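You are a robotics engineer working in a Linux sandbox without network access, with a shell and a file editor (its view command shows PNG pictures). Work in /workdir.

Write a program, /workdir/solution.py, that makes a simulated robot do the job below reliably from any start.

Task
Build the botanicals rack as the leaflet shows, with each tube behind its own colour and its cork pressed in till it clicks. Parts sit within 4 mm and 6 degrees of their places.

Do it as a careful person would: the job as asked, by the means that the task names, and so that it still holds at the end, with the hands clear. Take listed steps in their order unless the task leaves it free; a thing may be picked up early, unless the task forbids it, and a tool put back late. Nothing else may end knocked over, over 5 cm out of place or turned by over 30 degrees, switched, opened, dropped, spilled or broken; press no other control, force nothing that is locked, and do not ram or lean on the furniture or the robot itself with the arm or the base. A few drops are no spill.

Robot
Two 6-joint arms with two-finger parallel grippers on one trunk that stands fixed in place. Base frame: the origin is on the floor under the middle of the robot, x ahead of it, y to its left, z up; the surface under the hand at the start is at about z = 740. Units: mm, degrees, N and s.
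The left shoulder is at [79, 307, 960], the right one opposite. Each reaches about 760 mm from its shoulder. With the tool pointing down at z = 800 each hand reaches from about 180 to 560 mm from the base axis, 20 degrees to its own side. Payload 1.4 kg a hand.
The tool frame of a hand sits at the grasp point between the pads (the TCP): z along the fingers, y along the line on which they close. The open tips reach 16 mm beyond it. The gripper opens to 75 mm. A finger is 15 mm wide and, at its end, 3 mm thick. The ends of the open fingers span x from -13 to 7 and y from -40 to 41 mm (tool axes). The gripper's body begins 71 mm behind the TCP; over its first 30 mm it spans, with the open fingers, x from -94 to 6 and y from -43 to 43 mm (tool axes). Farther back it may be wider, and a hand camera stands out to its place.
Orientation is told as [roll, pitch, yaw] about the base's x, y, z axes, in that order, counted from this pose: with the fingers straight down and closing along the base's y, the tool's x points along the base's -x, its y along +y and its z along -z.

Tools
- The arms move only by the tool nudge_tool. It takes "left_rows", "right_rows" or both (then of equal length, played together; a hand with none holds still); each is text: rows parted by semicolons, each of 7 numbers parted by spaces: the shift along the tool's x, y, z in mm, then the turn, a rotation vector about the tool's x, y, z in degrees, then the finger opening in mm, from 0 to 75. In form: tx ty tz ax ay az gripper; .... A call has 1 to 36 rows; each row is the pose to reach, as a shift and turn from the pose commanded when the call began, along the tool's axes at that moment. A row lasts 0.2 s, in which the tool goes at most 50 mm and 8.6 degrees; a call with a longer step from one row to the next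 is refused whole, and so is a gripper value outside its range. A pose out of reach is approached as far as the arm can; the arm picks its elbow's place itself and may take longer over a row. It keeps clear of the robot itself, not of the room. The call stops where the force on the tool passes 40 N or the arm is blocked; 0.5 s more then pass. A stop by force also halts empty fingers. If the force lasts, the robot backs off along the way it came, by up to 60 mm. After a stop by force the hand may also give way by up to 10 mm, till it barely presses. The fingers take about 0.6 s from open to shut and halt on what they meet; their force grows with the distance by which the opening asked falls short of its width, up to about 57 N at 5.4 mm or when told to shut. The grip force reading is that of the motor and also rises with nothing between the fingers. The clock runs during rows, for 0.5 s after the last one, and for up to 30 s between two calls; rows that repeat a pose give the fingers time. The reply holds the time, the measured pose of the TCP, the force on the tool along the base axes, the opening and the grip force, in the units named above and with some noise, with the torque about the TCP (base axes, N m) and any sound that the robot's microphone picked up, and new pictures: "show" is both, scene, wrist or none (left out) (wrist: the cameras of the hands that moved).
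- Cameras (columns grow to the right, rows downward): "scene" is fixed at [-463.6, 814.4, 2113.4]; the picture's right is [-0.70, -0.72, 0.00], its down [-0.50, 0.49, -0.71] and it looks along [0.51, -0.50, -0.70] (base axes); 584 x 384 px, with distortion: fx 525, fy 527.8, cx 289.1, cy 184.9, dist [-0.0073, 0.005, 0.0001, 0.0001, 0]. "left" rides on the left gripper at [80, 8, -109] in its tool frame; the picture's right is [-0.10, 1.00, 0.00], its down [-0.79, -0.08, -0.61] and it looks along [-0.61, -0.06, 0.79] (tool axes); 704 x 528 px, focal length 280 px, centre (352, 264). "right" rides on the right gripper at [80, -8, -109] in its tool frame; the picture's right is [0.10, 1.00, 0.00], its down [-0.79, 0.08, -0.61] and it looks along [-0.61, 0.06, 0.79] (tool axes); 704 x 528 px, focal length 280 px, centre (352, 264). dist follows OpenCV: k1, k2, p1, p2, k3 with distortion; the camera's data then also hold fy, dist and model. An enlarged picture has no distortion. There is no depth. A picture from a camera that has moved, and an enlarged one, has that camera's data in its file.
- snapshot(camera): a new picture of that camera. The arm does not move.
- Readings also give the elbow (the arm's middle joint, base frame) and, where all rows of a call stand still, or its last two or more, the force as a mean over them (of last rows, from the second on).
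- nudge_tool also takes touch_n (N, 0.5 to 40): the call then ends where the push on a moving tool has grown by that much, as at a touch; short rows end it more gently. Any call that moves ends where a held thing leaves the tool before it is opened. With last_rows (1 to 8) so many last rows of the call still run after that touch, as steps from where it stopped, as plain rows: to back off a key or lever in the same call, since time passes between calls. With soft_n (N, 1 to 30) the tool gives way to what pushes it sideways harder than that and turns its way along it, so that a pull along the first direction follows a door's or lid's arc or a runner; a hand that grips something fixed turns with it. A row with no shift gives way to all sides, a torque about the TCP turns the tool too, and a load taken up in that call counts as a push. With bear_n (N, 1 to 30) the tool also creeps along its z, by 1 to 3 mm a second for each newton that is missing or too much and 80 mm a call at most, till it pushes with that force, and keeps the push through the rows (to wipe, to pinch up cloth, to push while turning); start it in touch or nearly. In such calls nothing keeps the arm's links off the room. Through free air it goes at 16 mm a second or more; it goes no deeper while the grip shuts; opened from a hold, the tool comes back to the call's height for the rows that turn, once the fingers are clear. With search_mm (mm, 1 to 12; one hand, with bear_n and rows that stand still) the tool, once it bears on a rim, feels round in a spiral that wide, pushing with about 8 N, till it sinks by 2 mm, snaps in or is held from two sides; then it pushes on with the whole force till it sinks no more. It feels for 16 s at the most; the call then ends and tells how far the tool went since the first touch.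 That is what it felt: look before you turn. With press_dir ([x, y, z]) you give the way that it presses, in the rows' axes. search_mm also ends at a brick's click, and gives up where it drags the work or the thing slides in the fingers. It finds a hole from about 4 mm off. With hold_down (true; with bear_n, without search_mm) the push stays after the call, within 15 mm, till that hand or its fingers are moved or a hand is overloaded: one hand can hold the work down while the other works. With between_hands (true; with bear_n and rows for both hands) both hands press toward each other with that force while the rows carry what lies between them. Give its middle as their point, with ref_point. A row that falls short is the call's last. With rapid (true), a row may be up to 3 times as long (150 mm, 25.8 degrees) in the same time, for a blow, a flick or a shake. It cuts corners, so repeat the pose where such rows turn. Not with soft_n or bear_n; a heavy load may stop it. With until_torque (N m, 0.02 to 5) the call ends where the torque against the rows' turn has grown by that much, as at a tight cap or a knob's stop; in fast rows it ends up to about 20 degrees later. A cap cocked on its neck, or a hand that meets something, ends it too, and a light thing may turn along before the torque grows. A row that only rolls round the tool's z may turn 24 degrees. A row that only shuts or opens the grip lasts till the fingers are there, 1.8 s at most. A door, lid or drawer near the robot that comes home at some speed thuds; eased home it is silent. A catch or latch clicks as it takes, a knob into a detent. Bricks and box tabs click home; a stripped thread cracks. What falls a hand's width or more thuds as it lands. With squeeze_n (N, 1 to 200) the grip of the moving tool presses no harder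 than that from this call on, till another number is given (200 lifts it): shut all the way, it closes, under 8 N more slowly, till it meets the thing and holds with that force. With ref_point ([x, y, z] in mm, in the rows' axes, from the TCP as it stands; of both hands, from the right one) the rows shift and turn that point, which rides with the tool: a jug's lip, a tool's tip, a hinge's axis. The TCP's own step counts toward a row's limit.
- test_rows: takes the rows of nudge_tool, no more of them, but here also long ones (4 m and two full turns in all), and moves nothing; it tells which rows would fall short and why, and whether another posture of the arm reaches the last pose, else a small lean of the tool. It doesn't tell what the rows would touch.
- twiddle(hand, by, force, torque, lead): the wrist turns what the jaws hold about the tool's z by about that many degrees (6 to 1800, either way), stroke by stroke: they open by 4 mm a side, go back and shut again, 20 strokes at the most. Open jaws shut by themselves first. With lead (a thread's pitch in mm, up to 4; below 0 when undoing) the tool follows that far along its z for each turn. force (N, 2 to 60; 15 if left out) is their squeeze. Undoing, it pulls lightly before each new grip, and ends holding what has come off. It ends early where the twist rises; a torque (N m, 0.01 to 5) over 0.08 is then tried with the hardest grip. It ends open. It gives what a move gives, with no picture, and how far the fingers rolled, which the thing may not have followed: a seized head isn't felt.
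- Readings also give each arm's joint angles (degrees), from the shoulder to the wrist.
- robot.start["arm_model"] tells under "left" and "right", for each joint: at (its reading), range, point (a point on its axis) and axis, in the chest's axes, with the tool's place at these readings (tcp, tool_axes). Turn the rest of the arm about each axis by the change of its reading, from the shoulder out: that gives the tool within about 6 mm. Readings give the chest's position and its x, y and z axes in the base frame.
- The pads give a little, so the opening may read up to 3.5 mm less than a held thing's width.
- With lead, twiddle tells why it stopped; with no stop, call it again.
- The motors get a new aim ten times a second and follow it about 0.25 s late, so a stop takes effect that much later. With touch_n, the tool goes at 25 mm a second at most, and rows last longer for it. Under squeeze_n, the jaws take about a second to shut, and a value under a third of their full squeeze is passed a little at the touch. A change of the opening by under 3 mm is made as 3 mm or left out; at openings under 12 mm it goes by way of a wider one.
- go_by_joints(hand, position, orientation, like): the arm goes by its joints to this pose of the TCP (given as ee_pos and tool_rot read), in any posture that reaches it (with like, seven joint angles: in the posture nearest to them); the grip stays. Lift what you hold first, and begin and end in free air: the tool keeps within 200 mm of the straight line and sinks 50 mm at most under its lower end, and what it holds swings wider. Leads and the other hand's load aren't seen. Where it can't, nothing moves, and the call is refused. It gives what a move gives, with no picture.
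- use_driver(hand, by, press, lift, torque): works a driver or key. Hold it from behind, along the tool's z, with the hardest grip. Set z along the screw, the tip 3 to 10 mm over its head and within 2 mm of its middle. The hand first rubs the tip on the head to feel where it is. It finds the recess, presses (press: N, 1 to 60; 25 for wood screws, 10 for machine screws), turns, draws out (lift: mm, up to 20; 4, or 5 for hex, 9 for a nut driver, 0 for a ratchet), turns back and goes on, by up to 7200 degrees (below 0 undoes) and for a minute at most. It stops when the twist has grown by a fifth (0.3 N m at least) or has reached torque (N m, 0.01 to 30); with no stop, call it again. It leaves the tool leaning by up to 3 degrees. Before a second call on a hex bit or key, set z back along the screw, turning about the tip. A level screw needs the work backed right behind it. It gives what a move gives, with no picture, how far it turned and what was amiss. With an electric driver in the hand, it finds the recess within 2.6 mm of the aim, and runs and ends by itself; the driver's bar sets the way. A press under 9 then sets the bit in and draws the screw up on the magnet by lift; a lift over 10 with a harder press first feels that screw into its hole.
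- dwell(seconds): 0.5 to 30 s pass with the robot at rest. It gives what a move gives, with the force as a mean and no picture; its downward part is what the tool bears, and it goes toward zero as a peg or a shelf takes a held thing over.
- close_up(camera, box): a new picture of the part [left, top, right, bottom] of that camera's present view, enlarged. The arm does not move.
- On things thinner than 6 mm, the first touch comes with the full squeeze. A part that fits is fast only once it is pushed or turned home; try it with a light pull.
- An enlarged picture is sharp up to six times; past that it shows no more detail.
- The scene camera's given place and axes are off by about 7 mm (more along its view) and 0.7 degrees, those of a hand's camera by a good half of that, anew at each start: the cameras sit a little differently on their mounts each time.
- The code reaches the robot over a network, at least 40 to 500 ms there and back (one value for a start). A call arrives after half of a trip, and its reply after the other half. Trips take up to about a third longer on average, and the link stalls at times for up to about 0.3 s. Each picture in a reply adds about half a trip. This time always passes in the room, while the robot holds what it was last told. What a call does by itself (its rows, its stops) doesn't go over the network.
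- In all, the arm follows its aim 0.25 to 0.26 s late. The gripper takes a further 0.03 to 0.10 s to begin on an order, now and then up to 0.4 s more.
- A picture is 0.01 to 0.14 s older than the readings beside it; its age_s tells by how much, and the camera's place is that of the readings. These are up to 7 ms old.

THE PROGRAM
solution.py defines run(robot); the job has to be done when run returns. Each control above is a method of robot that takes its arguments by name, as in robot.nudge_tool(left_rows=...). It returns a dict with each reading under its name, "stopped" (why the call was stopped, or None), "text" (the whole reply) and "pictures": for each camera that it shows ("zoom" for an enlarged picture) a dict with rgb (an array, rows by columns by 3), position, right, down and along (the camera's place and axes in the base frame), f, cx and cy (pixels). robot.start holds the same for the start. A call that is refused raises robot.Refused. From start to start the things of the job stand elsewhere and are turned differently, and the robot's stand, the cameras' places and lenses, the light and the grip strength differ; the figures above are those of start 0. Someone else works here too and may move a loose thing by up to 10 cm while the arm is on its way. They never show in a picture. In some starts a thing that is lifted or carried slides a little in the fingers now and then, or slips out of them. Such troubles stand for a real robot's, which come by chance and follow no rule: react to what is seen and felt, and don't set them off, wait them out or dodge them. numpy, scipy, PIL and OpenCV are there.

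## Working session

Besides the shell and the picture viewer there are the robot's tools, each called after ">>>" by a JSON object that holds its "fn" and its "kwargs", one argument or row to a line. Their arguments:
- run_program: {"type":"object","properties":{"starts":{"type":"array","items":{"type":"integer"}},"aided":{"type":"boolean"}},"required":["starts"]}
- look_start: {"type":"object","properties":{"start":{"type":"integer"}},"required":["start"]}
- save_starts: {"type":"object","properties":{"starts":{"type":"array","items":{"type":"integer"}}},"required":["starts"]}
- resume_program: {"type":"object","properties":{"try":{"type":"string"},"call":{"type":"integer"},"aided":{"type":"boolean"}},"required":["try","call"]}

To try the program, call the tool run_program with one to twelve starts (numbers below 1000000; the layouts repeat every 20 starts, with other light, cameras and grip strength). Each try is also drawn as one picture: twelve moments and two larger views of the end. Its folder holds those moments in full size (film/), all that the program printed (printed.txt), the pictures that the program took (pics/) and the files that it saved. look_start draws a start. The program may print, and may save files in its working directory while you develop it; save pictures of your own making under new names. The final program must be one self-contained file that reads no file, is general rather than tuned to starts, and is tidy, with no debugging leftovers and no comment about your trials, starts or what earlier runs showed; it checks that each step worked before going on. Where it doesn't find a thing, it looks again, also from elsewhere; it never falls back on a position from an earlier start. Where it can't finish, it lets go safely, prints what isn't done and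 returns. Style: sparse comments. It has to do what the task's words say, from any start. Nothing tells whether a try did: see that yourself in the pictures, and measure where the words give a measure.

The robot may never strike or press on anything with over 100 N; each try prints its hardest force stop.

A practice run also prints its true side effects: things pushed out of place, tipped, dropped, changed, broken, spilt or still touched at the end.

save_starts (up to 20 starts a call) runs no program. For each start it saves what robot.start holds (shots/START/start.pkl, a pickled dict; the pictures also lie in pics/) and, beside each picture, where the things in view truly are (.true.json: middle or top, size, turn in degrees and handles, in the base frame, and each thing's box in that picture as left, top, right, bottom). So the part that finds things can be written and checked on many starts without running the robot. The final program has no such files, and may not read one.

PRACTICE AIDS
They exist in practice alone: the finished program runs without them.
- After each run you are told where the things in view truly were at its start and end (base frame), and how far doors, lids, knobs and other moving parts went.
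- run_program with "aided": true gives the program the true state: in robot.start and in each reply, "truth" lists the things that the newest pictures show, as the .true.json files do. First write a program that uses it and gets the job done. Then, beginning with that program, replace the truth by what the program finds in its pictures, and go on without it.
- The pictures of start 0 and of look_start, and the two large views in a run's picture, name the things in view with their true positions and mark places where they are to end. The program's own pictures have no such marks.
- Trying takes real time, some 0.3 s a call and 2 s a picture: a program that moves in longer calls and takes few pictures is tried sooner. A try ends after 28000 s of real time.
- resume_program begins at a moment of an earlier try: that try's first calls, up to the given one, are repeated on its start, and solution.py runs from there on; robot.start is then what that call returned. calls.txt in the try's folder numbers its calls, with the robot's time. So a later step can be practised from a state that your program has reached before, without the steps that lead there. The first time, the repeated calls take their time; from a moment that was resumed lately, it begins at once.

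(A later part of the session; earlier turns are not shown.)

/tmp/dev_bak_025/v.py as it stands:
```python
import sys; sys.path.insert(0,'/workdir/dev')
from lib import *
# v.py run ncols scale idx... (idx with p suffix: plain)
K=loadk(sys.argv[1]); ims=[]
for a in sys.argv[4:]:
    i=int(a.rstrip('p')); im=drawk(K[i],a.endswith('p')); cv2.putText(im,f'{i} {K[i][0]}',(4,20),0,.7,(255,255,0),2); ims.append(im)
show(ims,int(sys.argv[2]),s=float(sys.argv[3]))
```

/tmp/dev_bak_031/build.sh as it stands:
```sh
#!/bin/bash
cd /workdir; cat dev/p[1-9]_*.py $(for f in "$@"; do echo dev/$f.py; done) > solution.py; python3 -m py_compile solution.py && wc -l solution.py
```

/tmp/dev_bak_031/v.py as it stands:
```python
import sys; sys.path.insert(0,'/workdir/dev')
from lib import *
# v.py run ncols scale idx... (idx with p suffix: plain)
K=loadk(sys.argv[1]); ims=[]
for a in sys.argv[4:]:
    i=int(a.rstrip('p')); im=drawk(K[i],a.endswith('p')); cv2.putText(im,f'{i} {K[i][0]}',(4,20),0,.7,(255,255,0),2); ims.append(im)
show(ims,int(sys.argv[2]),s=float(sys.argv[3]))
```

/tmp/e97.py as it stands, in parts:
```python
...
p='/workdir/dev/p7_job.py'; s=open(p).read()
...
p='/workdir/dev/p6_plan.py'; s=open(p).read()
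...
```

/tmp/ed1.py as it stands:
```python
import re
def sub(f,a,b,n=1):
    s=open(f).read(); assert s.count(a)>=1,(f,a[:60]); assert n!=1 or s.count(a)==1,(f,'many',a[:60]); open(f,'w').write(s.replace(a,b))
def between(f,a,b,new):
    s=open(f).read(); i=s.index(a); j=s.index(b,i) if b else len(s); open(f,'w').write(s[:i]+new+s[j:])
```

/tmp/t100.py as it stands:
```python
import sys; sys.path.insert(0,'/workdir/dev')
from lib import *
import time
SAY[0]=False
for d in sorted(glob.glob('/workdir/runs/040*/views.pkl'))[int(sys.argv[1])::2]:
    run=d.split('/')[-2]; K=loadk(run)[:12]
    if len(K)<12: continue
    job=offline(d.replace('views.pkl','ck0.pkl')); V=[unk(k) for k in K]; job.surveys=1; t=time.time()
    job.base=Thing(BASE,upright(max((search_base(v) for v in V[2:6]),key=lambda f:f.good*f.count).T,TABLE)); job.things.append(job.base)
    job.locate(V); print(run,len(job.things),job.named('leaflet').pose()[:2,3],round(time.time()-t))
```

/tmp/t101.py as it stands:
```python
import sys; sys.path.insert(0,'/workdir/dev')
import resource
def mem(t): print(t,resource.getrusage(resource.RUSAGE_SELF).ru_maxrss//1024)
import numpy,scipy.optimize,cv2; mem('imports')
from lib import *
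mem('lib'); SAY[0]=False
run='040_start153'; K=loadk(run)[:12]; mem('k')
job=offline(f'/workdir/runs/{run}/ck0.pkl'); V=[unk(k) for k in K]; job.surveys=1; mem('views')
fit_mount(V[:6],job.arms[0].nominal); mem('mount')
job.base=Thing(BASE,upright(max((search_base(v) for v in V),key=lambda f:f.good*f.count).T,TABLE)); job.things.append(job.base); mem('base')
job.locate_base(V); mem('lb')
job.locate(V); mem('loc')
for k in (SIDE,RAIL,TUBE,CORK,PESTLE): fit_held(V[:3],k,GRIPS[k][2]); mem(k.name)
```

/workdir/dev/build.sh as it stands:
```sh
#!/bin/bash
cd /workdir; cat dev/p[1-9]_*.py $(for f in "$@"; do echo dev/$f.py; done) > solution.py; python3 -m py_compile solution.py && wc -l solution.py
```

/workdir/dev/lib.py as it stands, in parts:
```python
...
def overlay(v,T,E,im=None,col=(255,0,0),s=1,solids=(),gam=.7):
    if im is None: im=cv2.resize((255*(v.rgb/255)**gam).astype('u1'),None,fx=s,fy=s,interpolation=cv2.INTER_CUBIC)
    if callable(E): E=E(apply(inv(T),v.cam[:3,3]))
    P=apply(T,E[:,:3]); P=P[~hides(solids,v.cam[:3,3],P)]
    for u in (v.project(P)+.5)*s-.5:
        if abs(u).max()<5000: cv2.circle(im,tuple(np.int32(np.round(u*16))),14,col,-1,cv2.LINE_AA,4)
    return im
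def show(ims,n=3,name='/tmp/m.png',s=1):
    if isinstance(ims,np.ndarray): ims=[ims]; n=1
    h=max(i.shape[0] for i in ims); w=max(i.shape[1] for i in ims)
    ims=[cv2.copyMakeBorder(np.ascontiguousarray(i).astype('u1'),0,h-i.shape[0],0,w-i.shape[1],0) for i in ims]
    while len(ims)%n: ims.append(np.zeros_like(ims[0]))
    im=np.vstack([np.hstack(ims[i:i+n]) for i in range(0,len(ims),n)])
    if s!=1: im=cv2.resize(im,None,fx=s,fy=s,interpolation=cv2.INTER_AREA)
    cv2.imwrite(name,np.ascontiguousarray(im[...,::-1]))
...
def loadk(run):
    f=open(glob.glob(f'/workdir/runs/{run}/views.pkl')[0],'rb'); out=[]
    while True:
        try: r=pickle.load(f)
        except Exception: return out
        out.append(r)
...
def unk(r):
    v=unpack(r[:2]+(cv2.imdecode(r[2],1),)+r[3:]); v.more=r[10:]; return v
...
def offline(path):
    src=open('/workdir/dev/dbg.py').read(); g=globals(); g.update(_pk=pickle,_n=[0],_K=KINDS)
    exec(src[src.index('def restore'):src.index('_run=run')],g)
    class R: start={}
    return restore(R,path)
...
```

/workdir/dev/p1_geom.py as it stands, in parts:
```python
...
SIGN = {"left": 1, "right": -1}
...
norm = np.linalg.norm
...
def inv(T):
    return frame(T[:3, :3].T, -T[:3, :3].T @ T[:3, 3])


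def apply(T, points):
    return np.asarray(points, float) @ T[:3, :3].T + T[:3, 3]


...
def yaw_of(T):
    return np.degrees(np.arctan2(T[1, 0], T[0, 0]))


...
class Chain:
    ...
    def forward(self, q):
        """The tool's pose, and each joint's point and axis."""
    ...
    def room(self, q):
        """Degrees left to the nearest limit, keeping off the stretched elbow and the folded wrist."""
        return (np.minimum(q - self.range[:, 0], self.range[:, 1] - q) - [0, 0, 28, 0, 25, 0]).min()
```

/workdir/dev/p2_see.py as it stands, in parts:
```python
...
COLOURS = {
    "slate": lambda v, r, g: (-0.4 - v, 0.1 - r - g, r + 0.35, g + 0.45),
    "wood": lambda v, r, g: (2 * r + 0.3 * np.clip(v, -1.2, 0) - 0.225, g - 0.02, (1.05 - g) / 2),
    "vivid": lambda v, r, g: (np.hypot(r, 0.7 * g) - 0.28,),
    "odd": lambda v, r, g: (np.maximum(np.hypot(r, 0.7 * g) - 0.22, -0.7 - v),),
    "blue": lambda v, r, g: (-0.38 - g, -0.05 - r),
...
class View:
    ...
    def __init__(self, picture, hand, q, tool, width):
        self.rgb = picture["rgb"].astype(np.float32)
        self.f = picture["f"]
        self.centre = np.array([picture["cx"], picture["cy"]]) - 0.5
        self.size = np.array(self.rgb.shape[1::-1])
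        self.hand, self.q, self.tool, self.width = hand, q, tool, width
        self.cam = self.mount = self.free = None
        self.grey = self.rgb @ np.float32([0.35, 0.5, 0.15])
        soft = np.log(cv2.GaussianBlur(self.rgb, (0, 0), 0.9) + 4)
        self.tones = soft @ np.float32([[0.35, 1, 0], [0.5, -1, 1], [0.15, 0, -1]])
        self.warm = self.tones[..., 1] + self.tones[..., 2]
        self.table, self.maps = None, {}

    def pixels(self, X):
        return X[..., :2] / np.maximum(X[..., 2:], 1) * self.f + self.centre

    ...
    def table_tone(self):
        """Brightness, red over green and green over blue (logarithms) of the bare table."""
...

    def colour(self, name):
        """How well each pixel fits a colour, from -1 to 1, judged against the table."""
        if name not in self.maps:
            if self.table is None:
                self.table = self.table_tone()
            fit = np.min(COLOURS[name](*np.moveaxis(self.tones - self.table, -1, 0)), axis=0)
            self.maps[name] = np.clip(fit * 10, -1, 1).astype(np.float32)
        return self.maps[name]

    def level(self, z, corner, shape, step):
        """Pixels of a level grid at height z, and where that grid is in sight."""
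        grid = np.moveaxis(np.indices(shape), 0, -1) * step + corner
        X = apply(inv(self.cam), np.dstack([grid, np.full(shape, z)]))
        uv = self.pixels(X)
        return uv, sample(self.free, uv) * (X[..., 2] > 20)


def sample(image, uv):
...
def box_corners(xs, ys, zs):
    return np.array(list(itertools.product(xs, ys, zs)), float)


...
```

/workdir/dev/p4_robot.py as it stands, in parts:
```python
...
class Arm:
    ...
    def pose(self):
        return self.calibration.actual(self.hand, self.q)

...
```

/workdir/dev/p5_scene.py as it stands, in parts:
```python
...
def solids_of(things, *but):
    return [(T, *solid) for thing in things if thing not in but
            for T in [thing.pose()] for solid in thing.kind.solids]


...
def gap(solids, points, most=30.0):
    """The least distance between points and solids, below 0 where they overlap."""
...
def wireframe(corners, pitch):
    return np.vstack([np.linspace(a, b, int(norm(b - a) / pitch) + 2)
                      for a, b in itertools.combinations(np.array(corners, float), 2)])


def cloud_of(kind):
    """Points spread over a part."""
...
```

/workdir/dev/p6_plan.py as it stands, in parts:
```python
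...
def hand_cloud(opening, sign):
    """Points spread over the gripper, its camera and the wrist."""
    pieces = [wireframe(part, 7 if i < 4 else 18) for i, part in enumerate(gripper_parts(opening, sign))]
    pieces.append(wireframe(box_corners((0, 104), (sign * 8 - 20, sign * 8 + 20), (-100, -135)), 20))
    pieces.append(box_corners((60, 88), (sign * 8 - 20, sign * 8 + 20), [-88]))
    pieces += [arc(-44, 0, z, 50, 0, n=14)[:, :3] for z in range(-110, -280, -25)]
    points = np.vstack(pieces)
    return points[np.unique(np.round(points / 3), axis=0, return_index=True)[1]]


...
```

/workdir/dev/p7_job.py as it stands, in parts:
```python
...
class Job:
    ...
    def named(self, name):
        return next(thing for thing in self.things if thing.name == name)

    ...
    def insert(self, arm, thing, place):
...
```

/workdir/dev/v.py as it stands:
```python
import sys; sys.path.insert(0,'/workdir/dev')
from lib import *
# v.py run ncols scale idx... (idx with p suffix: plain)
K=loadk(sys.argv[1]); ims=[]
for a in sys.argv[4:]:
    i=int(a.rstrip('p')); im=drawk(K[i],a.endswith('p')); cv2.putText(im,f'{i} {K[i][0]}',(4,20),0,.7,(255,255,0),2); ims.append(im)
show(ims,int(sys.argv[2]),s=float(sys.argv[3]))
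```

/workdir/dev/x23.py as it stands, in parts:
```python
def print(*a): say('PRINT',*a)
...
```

```bash
cd /workdir && grep -n "\.rgb\|\.maps\|\.grey\|\.warm\|\.tones\|\.colour(" dev/p*.py | cut -c1-170; sed -i 's/V=\[unk(k) for k in K\]; job.surveys=1/V=[unk(k) for k in K]; job.surveys=1/; s/fit_mount(V\[:6\],job.arms\[0\].nominal); mem(.mount.)/m=fit_mount(V[:6],job.arms[0].nominal); [v.set_mount(m) for v in V[:6]]; mem("mount")/; s/K=loadk(run)\[:12\]/f=open(f"\/workdir\/runs\/{run}\/views.pkl","rb"); K=[pickle.load(f) for _ in range(12)]/' /tmp/t101.py; python3 /tmp/t101.py | tr '\n' ' '; sed -n '/^def fit_mount/,/^def /p;/^def snap/,/^def /p' dev/p2_see.py
```

```text
dev/p2_see.py:25:        self.rgb = picture["rgb"].astype(np.float32)
dev/p2_see.py:28:        self.size = np.array(self.rgb.shape[1::-1])
dev/p2_see.py:31:        self.grey = self.rgb @ np.float32([0.35, 0.5, 0.15])
dev/p2_see.py:32:        soft = np.log(cv2.GaussianBlur(self.rgb, (0, 0), 0.9) + 4)
dev/p2_see.py:33:        self.tones = soft @ np.float32([[0.35, 1, 0], [0.5, -1, 1], [0.15, 0, -1]])
dev/p2_see.py:34:        self.warm = self.tones[..., 1] + self.tones[..., 2]
dev/p2_see.py:35:        self.table, self.maps = None, {}
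dev/p2_see.py:50:        hidden = np.zeros(self.rgb.shape[:2], np.uint8)
dev/p2_see.py:60:        tones = sample(self.tones, uv)[seen > 0.9]
dev/p2_see.py:62:            tones = self.tones.reshape(-1, 3)[::50]
dev/p2_see.py:68:        if name not in self.maps:
dev/p2_see.py:71:            fit = np.min(COLOURS[name](*np.moveaxis(self.tones - self.table, -1, 0)), axis=0)
dev/p2_see.py:72:            self.maps[name] = np.clip(fit * 10, -1, 1).astype(np.float32)
dev/p2_see.py:73:        return self.maps[name]
dev/p2_see.py:212:                  for image in (view.grey, view.warm))
dev/p2_see.py:268:        change = sample(view.tones, uv + across) - sample(view.tones, uv - across)
dev/p2_see.py:326:            total, votes = total + sample(view.colour(name), uv) * seen, votes + seen
dev/p2_see.py:377:        light = np.log(cv2.GaussianBlur(view.grey, (0, 0), 1.2) + 10)
dev/p5_scene.py:138:    view.table, view.maps = view.table_tone(), {}
dev/p5_scene.py:139:    view.tones = np.where(mask[..., None], view.table, view.tones)
dev/p5_scene.py:190:        total += [weight @ sample(view.colour(name), uv) for name in LABELS]
imports 89 lib 97 k 103 views 279 mount 345 base 413 lb 435 def snap(views, T, edges_of, steps, solids, grain, doubt=0.0):
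    """Tries a grid of steps, grain millimetres apart, and keeps the one whose outline stands out most."""
    score = -doubt - 1e-3 * norm(steps - np.eye(4), axis=(1, 2))
    for view in views:
        edges, uv, _, out = in_sight(view, T, edges_of(apply(inv(T), view.cam[:3, 3])), solids)
        if len(edges) < 8:
            continue
        edges, out = edges[::1 + len(edges) // 120], out[::1 + len(edges) // 120]
        to_cam = inv(view.cam) @ T @ steps
        X = edges[:, :3] @ to_cam[:, :3, :3].transpose(0, 2, 1) + to_cam[:, None, :3, 3]
        uv, across = view.pixels(X), out * np.maximum(0.6 * grain * view.f / np.maximum(X[..., 2:], 30), 1.5)
        change = sample(view.tones, uv + across) - sample(view.tones, uv - across)
        light, warm, kinds = change[..., 0], change[..., 1] + change[..., 2], edges[:, 9]
        sharp = np.select([kinds == DARK, kinds == LIGHT, kinds == WARM],
                          [light, -light, 0.3 * abs(light) - warm], 0.4 * norm(change, axis=-1))
        seen = sample(view.free, uv + across) * sample(view.free, uv - across)
        score += (np.tanh(sharp / 0.3) * seen).sum(1)
    return T @ steps[score.argmax()]


def step_grid(*ranges):
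def fit_mount(views, nominal):
    """The camera's pose in the tool's axes, from the open fingers' outline."""
    edges = finger_edges(np.mean([v.width for v in views]), views[0].hand)
    shifts = box_corners(np.arange(-11, 12), np.arange(-11, 12), np.arange(-22, 23, 2))
    X = apply(inv(nominal), edges[:, :3])
    score = 0
    for view in views:
        uv = view.pixels(X)
        along = unit(view.pixels(apply(inv(nominal), edges[:, :3] + edges[:, 3:6])) - uv)
        out = along[:, ::-1] * [1, -1]
        out *= 2 * np.sign(out[:, :1] * edges[:, 7:8])
        light = np.log(cv2.GaussianBlur(view.grey, (0, 0), 1.2) + 10)
        uv = view.pixels(X - shifts[:, None])
        score = score + np.clip(sample(light, uv + out) - sample(light, uv - out), -0.3, 0.6).mean(1)
    guess = nominal @ shift(*shifts[score.argmax()])
    for view in views:
        view.cam, view.free = np.eye(4), None
    return inv(fit_pose(views, inv(guess), lambda eye: edges, spread(0.25, 8), (3, 2, 2)).T)Traceback (most recent call last):
  File "/tmp/t101.py", line 12, in <module>
    job.locate(V); mem('loc')
    ~~~~~~~~~~^^^
  File "/workdir/dev/p7_job.py", line 205, in locate
    raise Trouble("the filling block was not found")
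lib.Trouble: the filling block was not found
```

```bash
cd /workdir && sed -n 205,216p dev/p2_see.py; cat > /tmp/e100.py <<'EOF'
import sys; sys.path.insert(0,'/tmp')
from ed1 import *
V='/workdir/dev/p2_see.py'; S='/workdir/dev/p5_scene.py'
sub(V,'''        self.rgb = picture["rgb"].astype(np.float32)
''','''        rgb = picture["rgb"].astype(np.float32)
        self.rgb = picture["rgb"]  #D
''')
sub(V,"np.array(self.rgb.shape[1::-1])","np.array(rgb.shape[1::-1])")
sub(V,"self.grey = self.rgb @","self.grey = rgb @")
sub(V,"cv2.GaussianBlur(self.rgb,","cv2.GaussianBlur(rgb,")
sub(V,'''        self.warm = self.tones[..., 1] + self.tones[..., 2]
        self.table, self.maps = None, {}
''','''        self.warm = self.tones[..., 1] + self.tones[..., 2]
''')
sub(V,"self.cam = self.mount = self.free = None","self.cam = self.mount = self.free = self.table = None")
sub(V,"np.zeros(self.rgb.shape[:2], np.uint8)","np.zeros(self.grey.shape, np.uint8)")
between(V,"    def colour(self, name):","    def level(",'''    def colour(self, name, uv):
        """How well these pixels fit a colour, from -1 to 1, judged against the table."""
        if self.table is None:
            self.table = self.table_tone()
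        tones = np.moveaxis(sample(self.tones, uv) - self.table, -1, 0)
        return np.clip(10 * np.min(COLOURS[name](*tones), axis=0), -1, 1)

''')
sub(V,"sample(view.colour(name), uv)","view.colour(name, uv)")
sub(S,"sample(view.colour(name), uv)","view.colour(name, uv)")
sub(S,"view.table, view.maps = view.table_tone(), {}","view.table = view.table_tone()")
sub(V,'''        uv = view.pixels(X - shifts[:, None])
        score = score + np.clip(sample(light, uv + out) - sample(light, uv - out), -0.3, 0.6).mean(1)
''','''        moved_to = (view.pixels(X - some[:, None]) for some in np.array_split(shifts, 23))
        score = score + np.hstack([np.clip(sample(light, uv + out) - sample(light, uv - out), -0.3, 0.6).mean(1)
                                   for uv in moved_to])
''')
EOF
python3 /tmp/e100.py; sed -i 's/m=fit_mount(V\[:6\],job.arms\[0\].nominal); \[v.set_mount(m) for v in V\[:6\]\]/m=fit_mount([copy.copy(v) for v in V[:6]],job.arms[0].nominal); print(dstep(inv(m)@V[0].mount))/' /tmp/t101.py; echo "job.surveys=2; job.forget(job.named('side')); job.forget(job.named('cork')); job.locate(V); mem('lost'); print(len(job.things))" >> /tmp/t101.py; python3 /tmp/t101.py | tr '\n' ' '; (python3 /tmp/t100.py 0 & python3 /tmp/t100.py 1; wait) 2>&1 | tail -20
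```

```text
def find_edges(view, uv, along, out, kinds, reach):
    """Offset along out (pixels) and clearness of the best edge near each sample."""
    step = max(0.5, reach / 16)
    s = np.arange(-int(reach / step) - 4, int(reach / step) + 5) * step
    spots = uv[:, None] + s[None, :, None] * out[:, None]
    offsets = np.array([-2, -1, 0, 1, 2]) * max(0.8, view.f / 500)
    grey, warm = (sum(sample(image, spots + k * along[:, None]) for k in offsets) / 5
                  for image in (view.grey, view.warm))

    def slope(p):
        return (p[:, 4:] + 2 * p[:, 3:-1] - 2 * p[:, 1:-3] - p[:, :-4]) / 4

imports 89 lib 97 k 103 views 234 [0. 0. 0. 0. 0. 0.] mount 236 base 252 lb 276 loc 276 side 276 rail 276 tube 276 cork 276 pestle 276 lost 308 18 040_start153 18 [649.16 112.77] 4
040_start155 18 [ 619.47 -118.57] 4
040_start161 18 [529.93  24.69] 4
040_start150 18 [613.49  93.42] 4
040_start152 18 [566.42  64.18] 5
040_start154 18 [548.07 -36.24] 4
040_start156 18 [ 610.39 -114.52] 6
040_start158 18 [576.48 -38.73] 5
040_start160 18 [645.53  84.37] 6
```

```bash
cd /workdir && L=runs/041_start176/log.txt; for n in $(grep -n "TROUBLE no clear\|TROUBLE the hand" $L | cut -d: -f1); do sed -n "1,${n}p" $L | grep "^PLAN\|^RELAY" | tail -1; sed -n "$((n-12)),${n}p" $L | cut -c1-150; echo; done | head -60
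```

```text
PLAN blue right 45.00 14.16
  close blue 0.00 0 [0.5 -0.4 -0.0 0.0 0.0 0.0]
 #259 r 6 [5.2 0.3 4.1 0.1 0.2 0.3 41.0]  -> [407.0 -343.6 860.3] F [0.4 0.4 0.5] w 41.50  
   settle [0.2 0.2 -0.4] 0.37
 #260 r 3 [0.0 0.0 0.0 0.0 0.0 0.0 0.0]  -> [406.8 -343.5 859.8] F [-0.3 -0.4 -0.3] w 24.10  
grasp miss [-0.0 -0.4 0.3] 24.10
   GRIPPED blue [-14.0 1.9 -1.8] z 809.82 w 24.10
 #261 r 6 [-2.8 -0.1 -0.9 -0.1 -0.2 -0.0 0.0]  -> [406.6 -344.0 860.0] F [-0.6 -0.1 0.5] w 24.10  
   TRUE juniper tube [409.0 -360.0 844.0] -90.00 [781.0, 906.0]
 #262 r 8 [-28.3 -1.0 -28.2 0.0 0.0 0.0 0.0]  -> [405.8 -343.9 896.4] F [0.3 0.9 -1.2] w 24.10  
 #263 close_up 
  lifted 0.38 103 [-0.2 -1.3 0.0 2.2 -1.7 -0.0]
  @57 held
TROUBLE no clear way for the hand

PLAN cork right 25.00 17.79
 #581 r 6 [2.8 -0.7 2.6 0.0 0.0 0.0 47.0]  -> [417.3 155.8 779.9] F [-1.3 -0.1 4.4] w 47.30  
   settle [-2.0 -3.9 -4.8] 1.38
 #582 r 6 [-1.3 0.9 -2.2 -0.1 0.4 0.2 47.0]  -> [416.5 155.0 779.7] F [-1.9 -2.0 1.3] w 47.30  
   settle [-1.5 -2.7 -4.5] 0.86
 #583 r 6 [2.0 0.3 0.9 -0.2 0.3 -0.2 47.0]  -> [416.0 154.8 779.7] F [-2.7 -1.2 1.8] w 47.60  
   settle [-1.1 -2.3 -4.5] 0.41
 #584 r 6 [1.9 -0.4 1.3 0.0 0.0 0.0 47.0]  -> [416.5 155.2 779.6] F [-0.8 0.8 4.7] w 47.30  
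   settle [-1.5 -2.8 -4.5] 0.62
 #585 r 6 [2.2 -0.4 1.1 0.0 0.0 0.0 47.0]  -> [416.6 155.5 779.2] F [0.3 0.7 4.1] w 47.30  
   settle [-1.8 -3.3 -4.1] 1.29
 #586 r 6 [-2.2 0.1 -1.4 0.1 0.2 0.1 47.0]  -> [416.4 155.2 779.4] F [-1.9 -0.1 1.6] w 47.30  
   settle [-1.6 -2.7 -4.1] 1.05
TROUBLE the hand does not get to the cork

PLAN cork right 25.00 17.76
 #674 r 6 [2.7 -0.1 2.6 0.0 0.0 0.0 47.0]  -> [415.8 155.3 779.8] F [-1.7 -0.1 2.5] w 47.30  
   settle [-1.0 -1.8 -5.1] 0.46
 #675 r 6 [2.9 -0.0 2.5 0.0 0.0 0.0 47.0]  -> [415.9 157.0 778.4] F [-0.8 0.5 3.7] w 47.30  
   settle [-2.1 -3.1 -3.7] 1.24
 #676 r 6 [-4.9 0.9 -5.0 -0.3 0.2 -0.1 47.0]  -> [414.1 155.6 778.4] F [-2.3 -2.3 1.0] w 47.60  
   settle [-0.3 -1.5 -3.4] 0.42
 #677 r 6 [1.3 -0.3 1.0 0.0 0.0 0.0 47.0]  -> [414.3 155.5 778.4] F [-0.1 0.4 2.6] w 47.60  
   settle [-0.3 -1.5 -3.4] 0.41
 #678 r 6 [1.3 -0.2 1.1 0.0 0.0 0.0 47.0]  -> [414.8 155.7 778.1] F [-0.2 0.3 3.2] w 47.30  
   settle [-0.6 -2.0 -3.2] 0.61
 #679 r 6 [1.5 -0.2 0.9 0.0 0.0 0.0 47.0]  -> [414.7 156.2 777.7] F [-0.4 0.4 3.7] w 47.30  
   settle [-1.0 -2.3 -2.8] 0.95
TROUBLE the hand does not get to the cork
```

```bash
cd /workdir && L=runs/041_start176/log.txt; grep "GRIPPED" $L | cut -c1-45 | tr '\n' ' '; echo; n=$(grep -n "PLAN blue" $L | head -1 | cut -d: -f1); tail -n +$n $L | grep "PLAN\|TROUBLE\|  stand\|OPEN\|  held\|blocked\|CAUGHT\|^travel" | head -14 | cut -c1-130;  n=$(grep -n "PLAN cork" $L | head -1 | cut -d: -f1); tail -n +$n $L | grep "PLAN\|TROUBLE\|  stand\|  close\|@.*close\|@.*stand\|TRUE\|grasp" | head -24 | cut -c1-100
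```

```text
   GRIPPED side [0.3 9.7 1.9] z 784.12 w 13.3    GRIPPED side [5.1 8.2 1.4] z 784.57 w 13.3    GRIPPED side [9.9 3.4 1.1] z 784.92 w 13.3    GRIPPED rail [-0.7 -10.7 1.7] z 744.14 w 4    GRIPPED blue [-14.0 1.9 -1.8] z 809.82 w 2    GRIPPED brown [-11.4 6.6 -0.7] z 808.69 w     GRIPPED pink [4.0 12.6 -2.6] z 810.66 w 23    GRIPPED yellow [8.2 9.5 -0.6] z 808.58 w 2    GRIPPED green [-11.8 5.8 -0.6] z 808.63 w     GRIPPED cork [3.4 7.3 -2.6] z 755.52 w 25.    GRIPPED cork [4.2 7.3 0.5] z 752.49 w 25.5    GRIPPED cork [0.3 9.7 0.3] z 752.71 w 25.8    GRIPPED cork [4.2 8.3 -1.7] z 754.73 w 25.    GRIPPED cork [6.8 6.7 1.3] z 751.67 w 25.5    GRIPPED white [1.5 9.6 -1.0] z 814.98 w 24 
PLAN blue right 45.00 14.16
travel right [474.0 -106.0 893.0] [447.0 -186.0 904.0] [424.0 -264.0 914.0] [400.0 -349.0 931.0] [400.0 -349.0 911.0]
  stand block 0.65 304 [-0.5 0.4 0.0 0.7 1.7 2.0]
TROUBLE no clear way for the hand
travel right [396.0 -348.0 995.0] [340.0 -430.0 1040.0] [340.0 -430.0 1000.0]
travel left [280.0 430.0 1010.0]
travel right [340.0 -430.0 1021.0] [487.0 98.0 1006.0] [487.0 98.0 986.0]
  held 0.81 102 1 [-0.2 0.1 0.0 -0.4 -0.6 -0.3]
  held 0.79 204 2 [-0.3 0.1 0.0 -0.4 -0.6 -0.4]
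  held 0.80 306 3 [-0.3 0.1 0.0 -0.3 -0.6 -0.4]
  @67 blocked
CAUGHT blue [0.7 -1.2 14.7]
OPEN blue [0.1 -0.9] [-0.5 -2.8 1.6]
PLAN brown right 40.00 18.26
PLAN cork right 25.00 17.79
  @101 stand
  stand cork 0.85 55 [-0.0 -0.0 0.2 2.1 0.8 -2.5]
  @102 close
  close cork 0.72 114 [-0.1 0.2 0.0 0.7 -0.4 0.2]
TROUBLE the hand does not get to the cork
PLAN cork left 35.00 16.64
  @115 stand
  stand cork 0.91 57 [0.1 -0.0 0.0 -1.4 -0.6 2.4]
  @116 close
  close cork 0.84 122 [-0.0 0.4 -0.0 0.2 0.3 0.0]
grasp miss [-1.4 0.0 0.4] 25.80
   TRUE cork [647.0 196.0 784.0] 78.00 [771.0, 797.0]
   TRUE cork [647.0 196.0 817.0] 78.00 [803.0, 830.0]
   TRUE cork [647.0 196.0 819.0] 78.00 [806.0, 832.0]
   TRUE cork [505.0 -65.0 950.0] 48.00 [937.0, 963.0]
   TRUE cork [506.0 -65.0 921.0] 49.00 [907.0, 934.0]
   TRUE cork [508.0 -67.0 903.0] 48.00 [890.0, 916.0]
   TRUE cork [508.0 -67.0 906.0] 48.00 [893.0, 920.0]
   TRUE cork [506.0 -67.0 893.0] 48.00 [880.0, 907.0]
   TRUE cork [506.0 -67.0 895.0] 48.00 [882.0, 909.0]
   TRUE cork [506.0 -67.0 889.0] 48.00 [876.0, 903.0]
   TRUE cork [506.0 -67.0 887.0] 48.00 [874.0, 900.0]
   TRUE cork [506.0 -67.0 883.0] 48.00 [870.0, 896.0]
```

```bash
cd /workdir && L=runs/041_start176/log.txt; python3 dev/v.py 041_start176 4 0.55 101 102 56 57; grep -n "^CK" $L | sed -n '1,30p' | cut -d' ' -f2 | tr '\n' ' '; sed -n '/^def gripper_parts/,/^def /p' dev/p2_see.py; ls runs/041_start176/film | tr '\n' ' '
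```

```text
0 26 77 105 169 173 199 248 263 278 329 395 453 509 571 586 614 663 679 707 754 801 847 887 def gripper_parts(width, sign):
    """Convex pieces of the gripper in the tool's axes."""
    tip = [[6, 0, 16], [-5, 0, 16], [6, 3.3, 13], [6, 7.5, -12], [6, 0, -12], [-29, 0, -12]]
    root = [[6, 7.5, -12], [6, 0, -12], [-29, 0, -12], [-62, 0, -48], [6, 24, -50],
            [6, 25, -66], [6, 0, -66], [-62, 25, -66]]
    parts = [(np.array(piece) + [0, width / 2, 0]) * [1, side, 1]
             for side in (-1, 1) for piece in (tip, root)]
    parts.append(box_corners((4, -90), (sign * (width / 2 - 40), sign * (width / 2 + 25)), (-58, -72)))
    parts.append(box_corners((-4, -90), (-44, 44), (-62, -100)))
    return parts


def line(a, b, out, kind, pitch=4.0, margin=1.5):
00_0s.png 01_58s.png 02_138s.png 03_195s.png 04_306s.png 05_476s.png 06_729s.png 07_949s.png 08_1173s.png 09_1371s.png 10_1686s.png 11_2048s.png 
```

View /tmp/m.png

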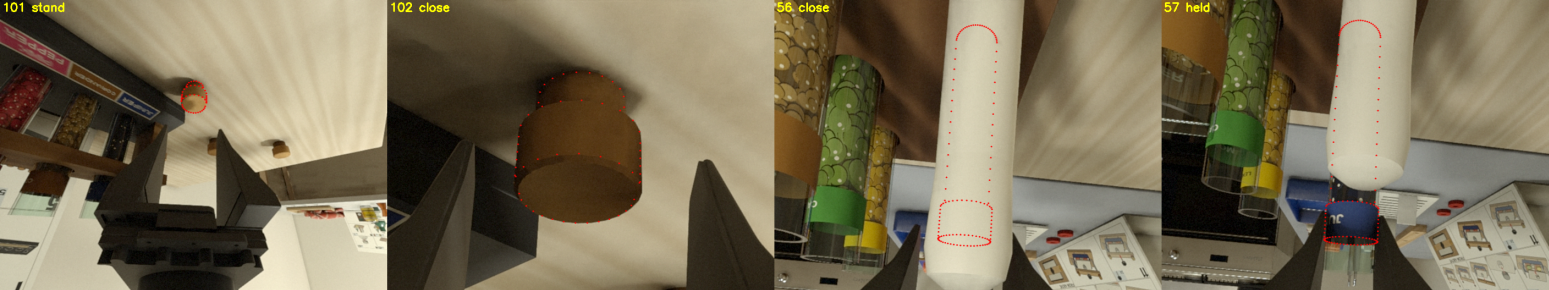

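```bash
cd /workdir && cat > /tmp/t102.py <<'EOF'
import sys; sys.path.insert(0,'/workdir/dev')
from lib import *
for c in (586,679):
    job=offline(f'/workdir/runs/041_start176/ck{c}.pkl'); arm=job.arms[1]; T=arm.pose(); cl=hand_cloud(47,SIGN['right'])
    print(T[:3,3],yaw_of(T),arm.q,arm.room(T),arm.chain.range.tolist())
    for th in job.things:
        S=solids_of([th]); g=gap(S,apply(T,cl),60)
        if g<40:
            d=[gap(S,p[None],60) for p in apply(T,cl)]; P=apply(inv(T)@th.pose(),cloud_of(th.kind)); near=cl[np.argmin(d)]
            print(' ',th.name,round(g,1),near,P[norm(P-near,axis=1).argmin()])
    _,pts,ax=arm.chain.forward(arm.q); print(pts.round())
job=offline(f'/workdir/runs/041_start176/ck263.pkl'); arm=job.arms[1]; print(arm.pose()[:3,3],yaw_of(arm.pose()),arm.q,arm.room(arm.pose()))
job=offline(f'/workdir/runs/041_start176/ck329.pkl'); arm=job.arms[1]; print(arm.pose()[:3,3],yaw_of(arm.pose()),arm.q,arm.room(arm.pose()))
EOF
python3 /tmp/t102.py; sed -n '/^class Chain/,$p' dev/p1_geom.py | sed -n '/def room/,$p'
```

```text
[411.19 141.92 770.22] -139.90263921568595 [52.92 64.22 54.07 33.19 94.8   6.17] 24.06477592206 [[-148.0, 173.0], [-88.0, 118.0], [2.0, 175.0], [-88.0, 88.0], [2.0, 178.0], [-118.0, 118.0]]
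  base 9.1 [ -9.   -23.5   11.33] [-16.37 -27.67  15.41]
  rail 9.4 [-55.4 -43.5 -55.2] [-57.57 -50.43 -48.84]
  side 13.5 [-74.33 -48.5  -58.  ] [-73.83 -52.86 -45.18]
  cork 8.9 [  1.  -23.5  12. ] [  5.25 -13.98  10.27]
  blue 19.6 [-74.33 -48.5  -72.  ] [-82.34 -68.38 -78.03]
[[  60. -300.  919.]
 [  72. -284.  960.]
 [ 215.  -94. 1075.]
 [ 363.  100. 1012.]
 [ 405.  156.  965.]
 [ 397.  140.  916.]]
[410.37 141.47 768.77] -129.69865654219734 [52.4  63.83 55.25 31.97 90.3  -3.51] 25.2535169234187 [[-148.0, 173.0], [-88.0, 118.0], [2.0, 175.0], [-88.0, 88.0], [2.0, 178.0], [-118.0, 118.0]]
  base 12.1 [ -9.   -23.5   11.33] [-14.83 -33.28  15.45]
  rail 12.3 [-58.67 -48.5  -58.  ] [-61.18 -51.31 -45.59]
  side 17.9 [-48.8 -38.5 -44.4] [-53.99 -53.79 -36.03]
  cork 9.3 [  1.  -23.5  12. ] [ -3.13 -13.55  12.99]
  blue 29.2 [-62.  -48.5 -66. ] [-57.23 -78.34 -64.95]
[[  60. -300.  919.]
 [  72. -284.  960.]
 [ 217.  -96. 1076.]
 [ 365.   96. 1010.]
 [ 408.  152.  964.]
 [ 398.  138.  914.]]
[ 395.85 -347.79  895.02] 90.5011547924127 [  7.05  21.41 102.61  60.6  135.16  93.59] 17.843002880731177
[485.8   96.71 919.02] -138.56054355016462 [44.1  41.8  69.52 20.72 92.58 -3.11] 39.52442191008487
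    def room(self, q):
        """Degrees left to the nearest limit, keeping off the stretched elbow and the folded wrist."""
        return (np.minimum(q - self.range[:, 0], self.range[:, 1] - q) - [0, 0, 28, 0, 25, 0]).min()
```

```bash
cd /workdir && cat > /tmp/t103.py <<'EOF'
import sys; sys.path.insert(0,'/workdir/dev')
from lib import *
job=offline(f'/workdir/runs/041_start176/ck586.pkl'); K=loadk('041_start176'); ims=[]
for i in (101,102):
    v=unk(K[i]); im=None
    for n in ('base','rail'): im=overlay(v,job.named(n).pose(),job.named(n).kind.edges,im,gam=.5)
    ims.append(im)
p=sorted(glob.glob('/workdir/runs/041_start176/pics/*right.png'))
print(len(p),p[:2],p[-1])
show(ims,2,s=.9)
EOF
python3 /tmp/t103.py; L=runs/041_start176/log.txt; grep -A14 " #575 " $L | grep "^ #\|settle" | cut -c1-140
```

```text
81 ['/workdir/runs/041_start176/pics/000_right.png', '/workdir/runs/041_start176/pics/020_right.png'] /workdir/runs/041_start176/pics/975_right.png
 #575 r 7 [9.5 -2.8 20.3 -0.3 0.3 0.4 47.0]  -> [414.9 153.9 800.6] F [-0.9 -1.4 1.2] w 47.60  
   settle [0.1 -1.5 -1.6] 0.04
 #576 r 6 [1.1 -0.8 0.7 0.0 0.0 0.0 47.0]  -> [415.0 153.5 798.5] F [0.5 -0.6 0.8] w 47.60  
   settle [-0.0 -1.1 0.6] 0.05
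 #577 r 6 [9.7 1.0 16.4 0.3 0.2 -0.3 47.0] {'touch_n': 15} -> [413.9 153.1 781.5] F [-0.8 0.0 -0.1] w 47.60  
 #578 snapshot 
 #579 close_up 
 #580 r 6 [2.1 -1.4 5.3 0.1 -0.0 0.1 47.0]  -> [415.9 154.3 780.3] F [-0.6 -0.6 1.1] w 47.60  
   settle [-0.5 -2.1 -5.1] 0.63
 #581 r 6 [2.8 -0.7 2.6 0.0 0.0 0.0 47.0]  -> [417.3 155.8 779.9] F [-1.3 -0.1 4.4] w 47.30  
   settle [-2.0 -3.9 -4.8] 1.38
 #582 r 6 [-1.3 0.9 -2.2 -0.1 0.4 0.2 47.0]  -> [416.5 155.0 779.7] F [-1.9 -2.0 1.3] w 47.30  
   settle [-1.5 -2.7 -4.5] 0.86
```

View /tmp/m.png

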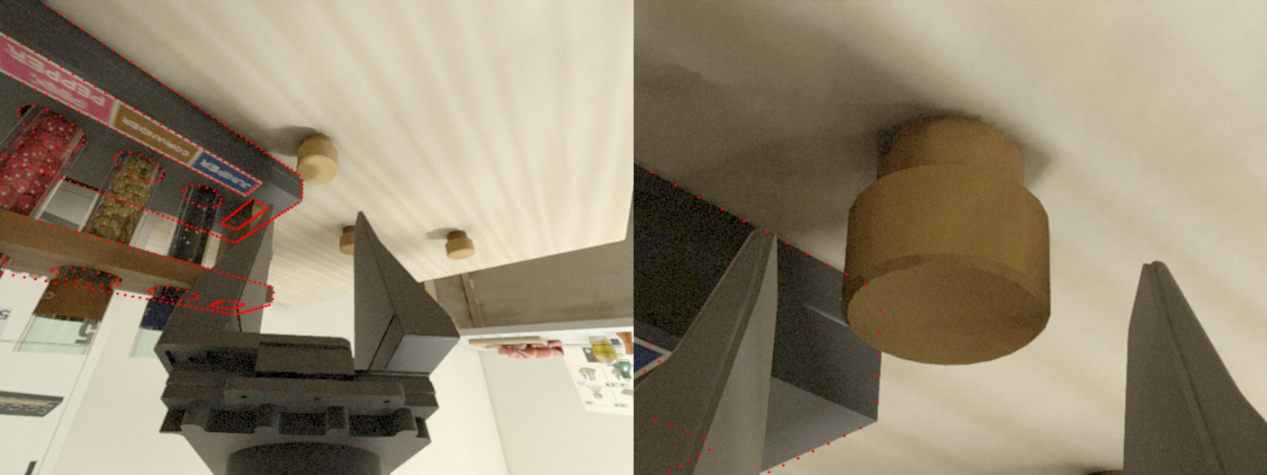

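```bash
cd /workdir && python3 - <<'EOF'
import sys; sys.path.insert(0,'/tmp')
from ed1 import *
sub('/workdir/dev/p6_plan.py',"""    pieces.append(wireframe(box_corners((0, 104),""","""    pieces += [wireframe(box_corners((6, -64), side * (opening / 2 + np.array([14, 27])), [-46]), 7) for side in (-1, 1)]
    pieces.append(wireframe(box_corners((0, 104),""")
EOF
python3 /tmp/t102.py | grep rail; dev/build.sh dbg; rm -rf runs/0[12]*/views.pkl runs/0[12]*/pics; free -m | head -2
```

```text
  rail -0.9 [-57.64 -50.5  -46.  ] [-57.03 -50.47 -47.62]
  rail 1.6 [-64.  -50.5 -46. ] [-61.18 -51.31 -45.59]
2268 solution.py
               total        used        free      shared  buff/cache   available
Mem:            3984         372        3030          13         807        3612
```

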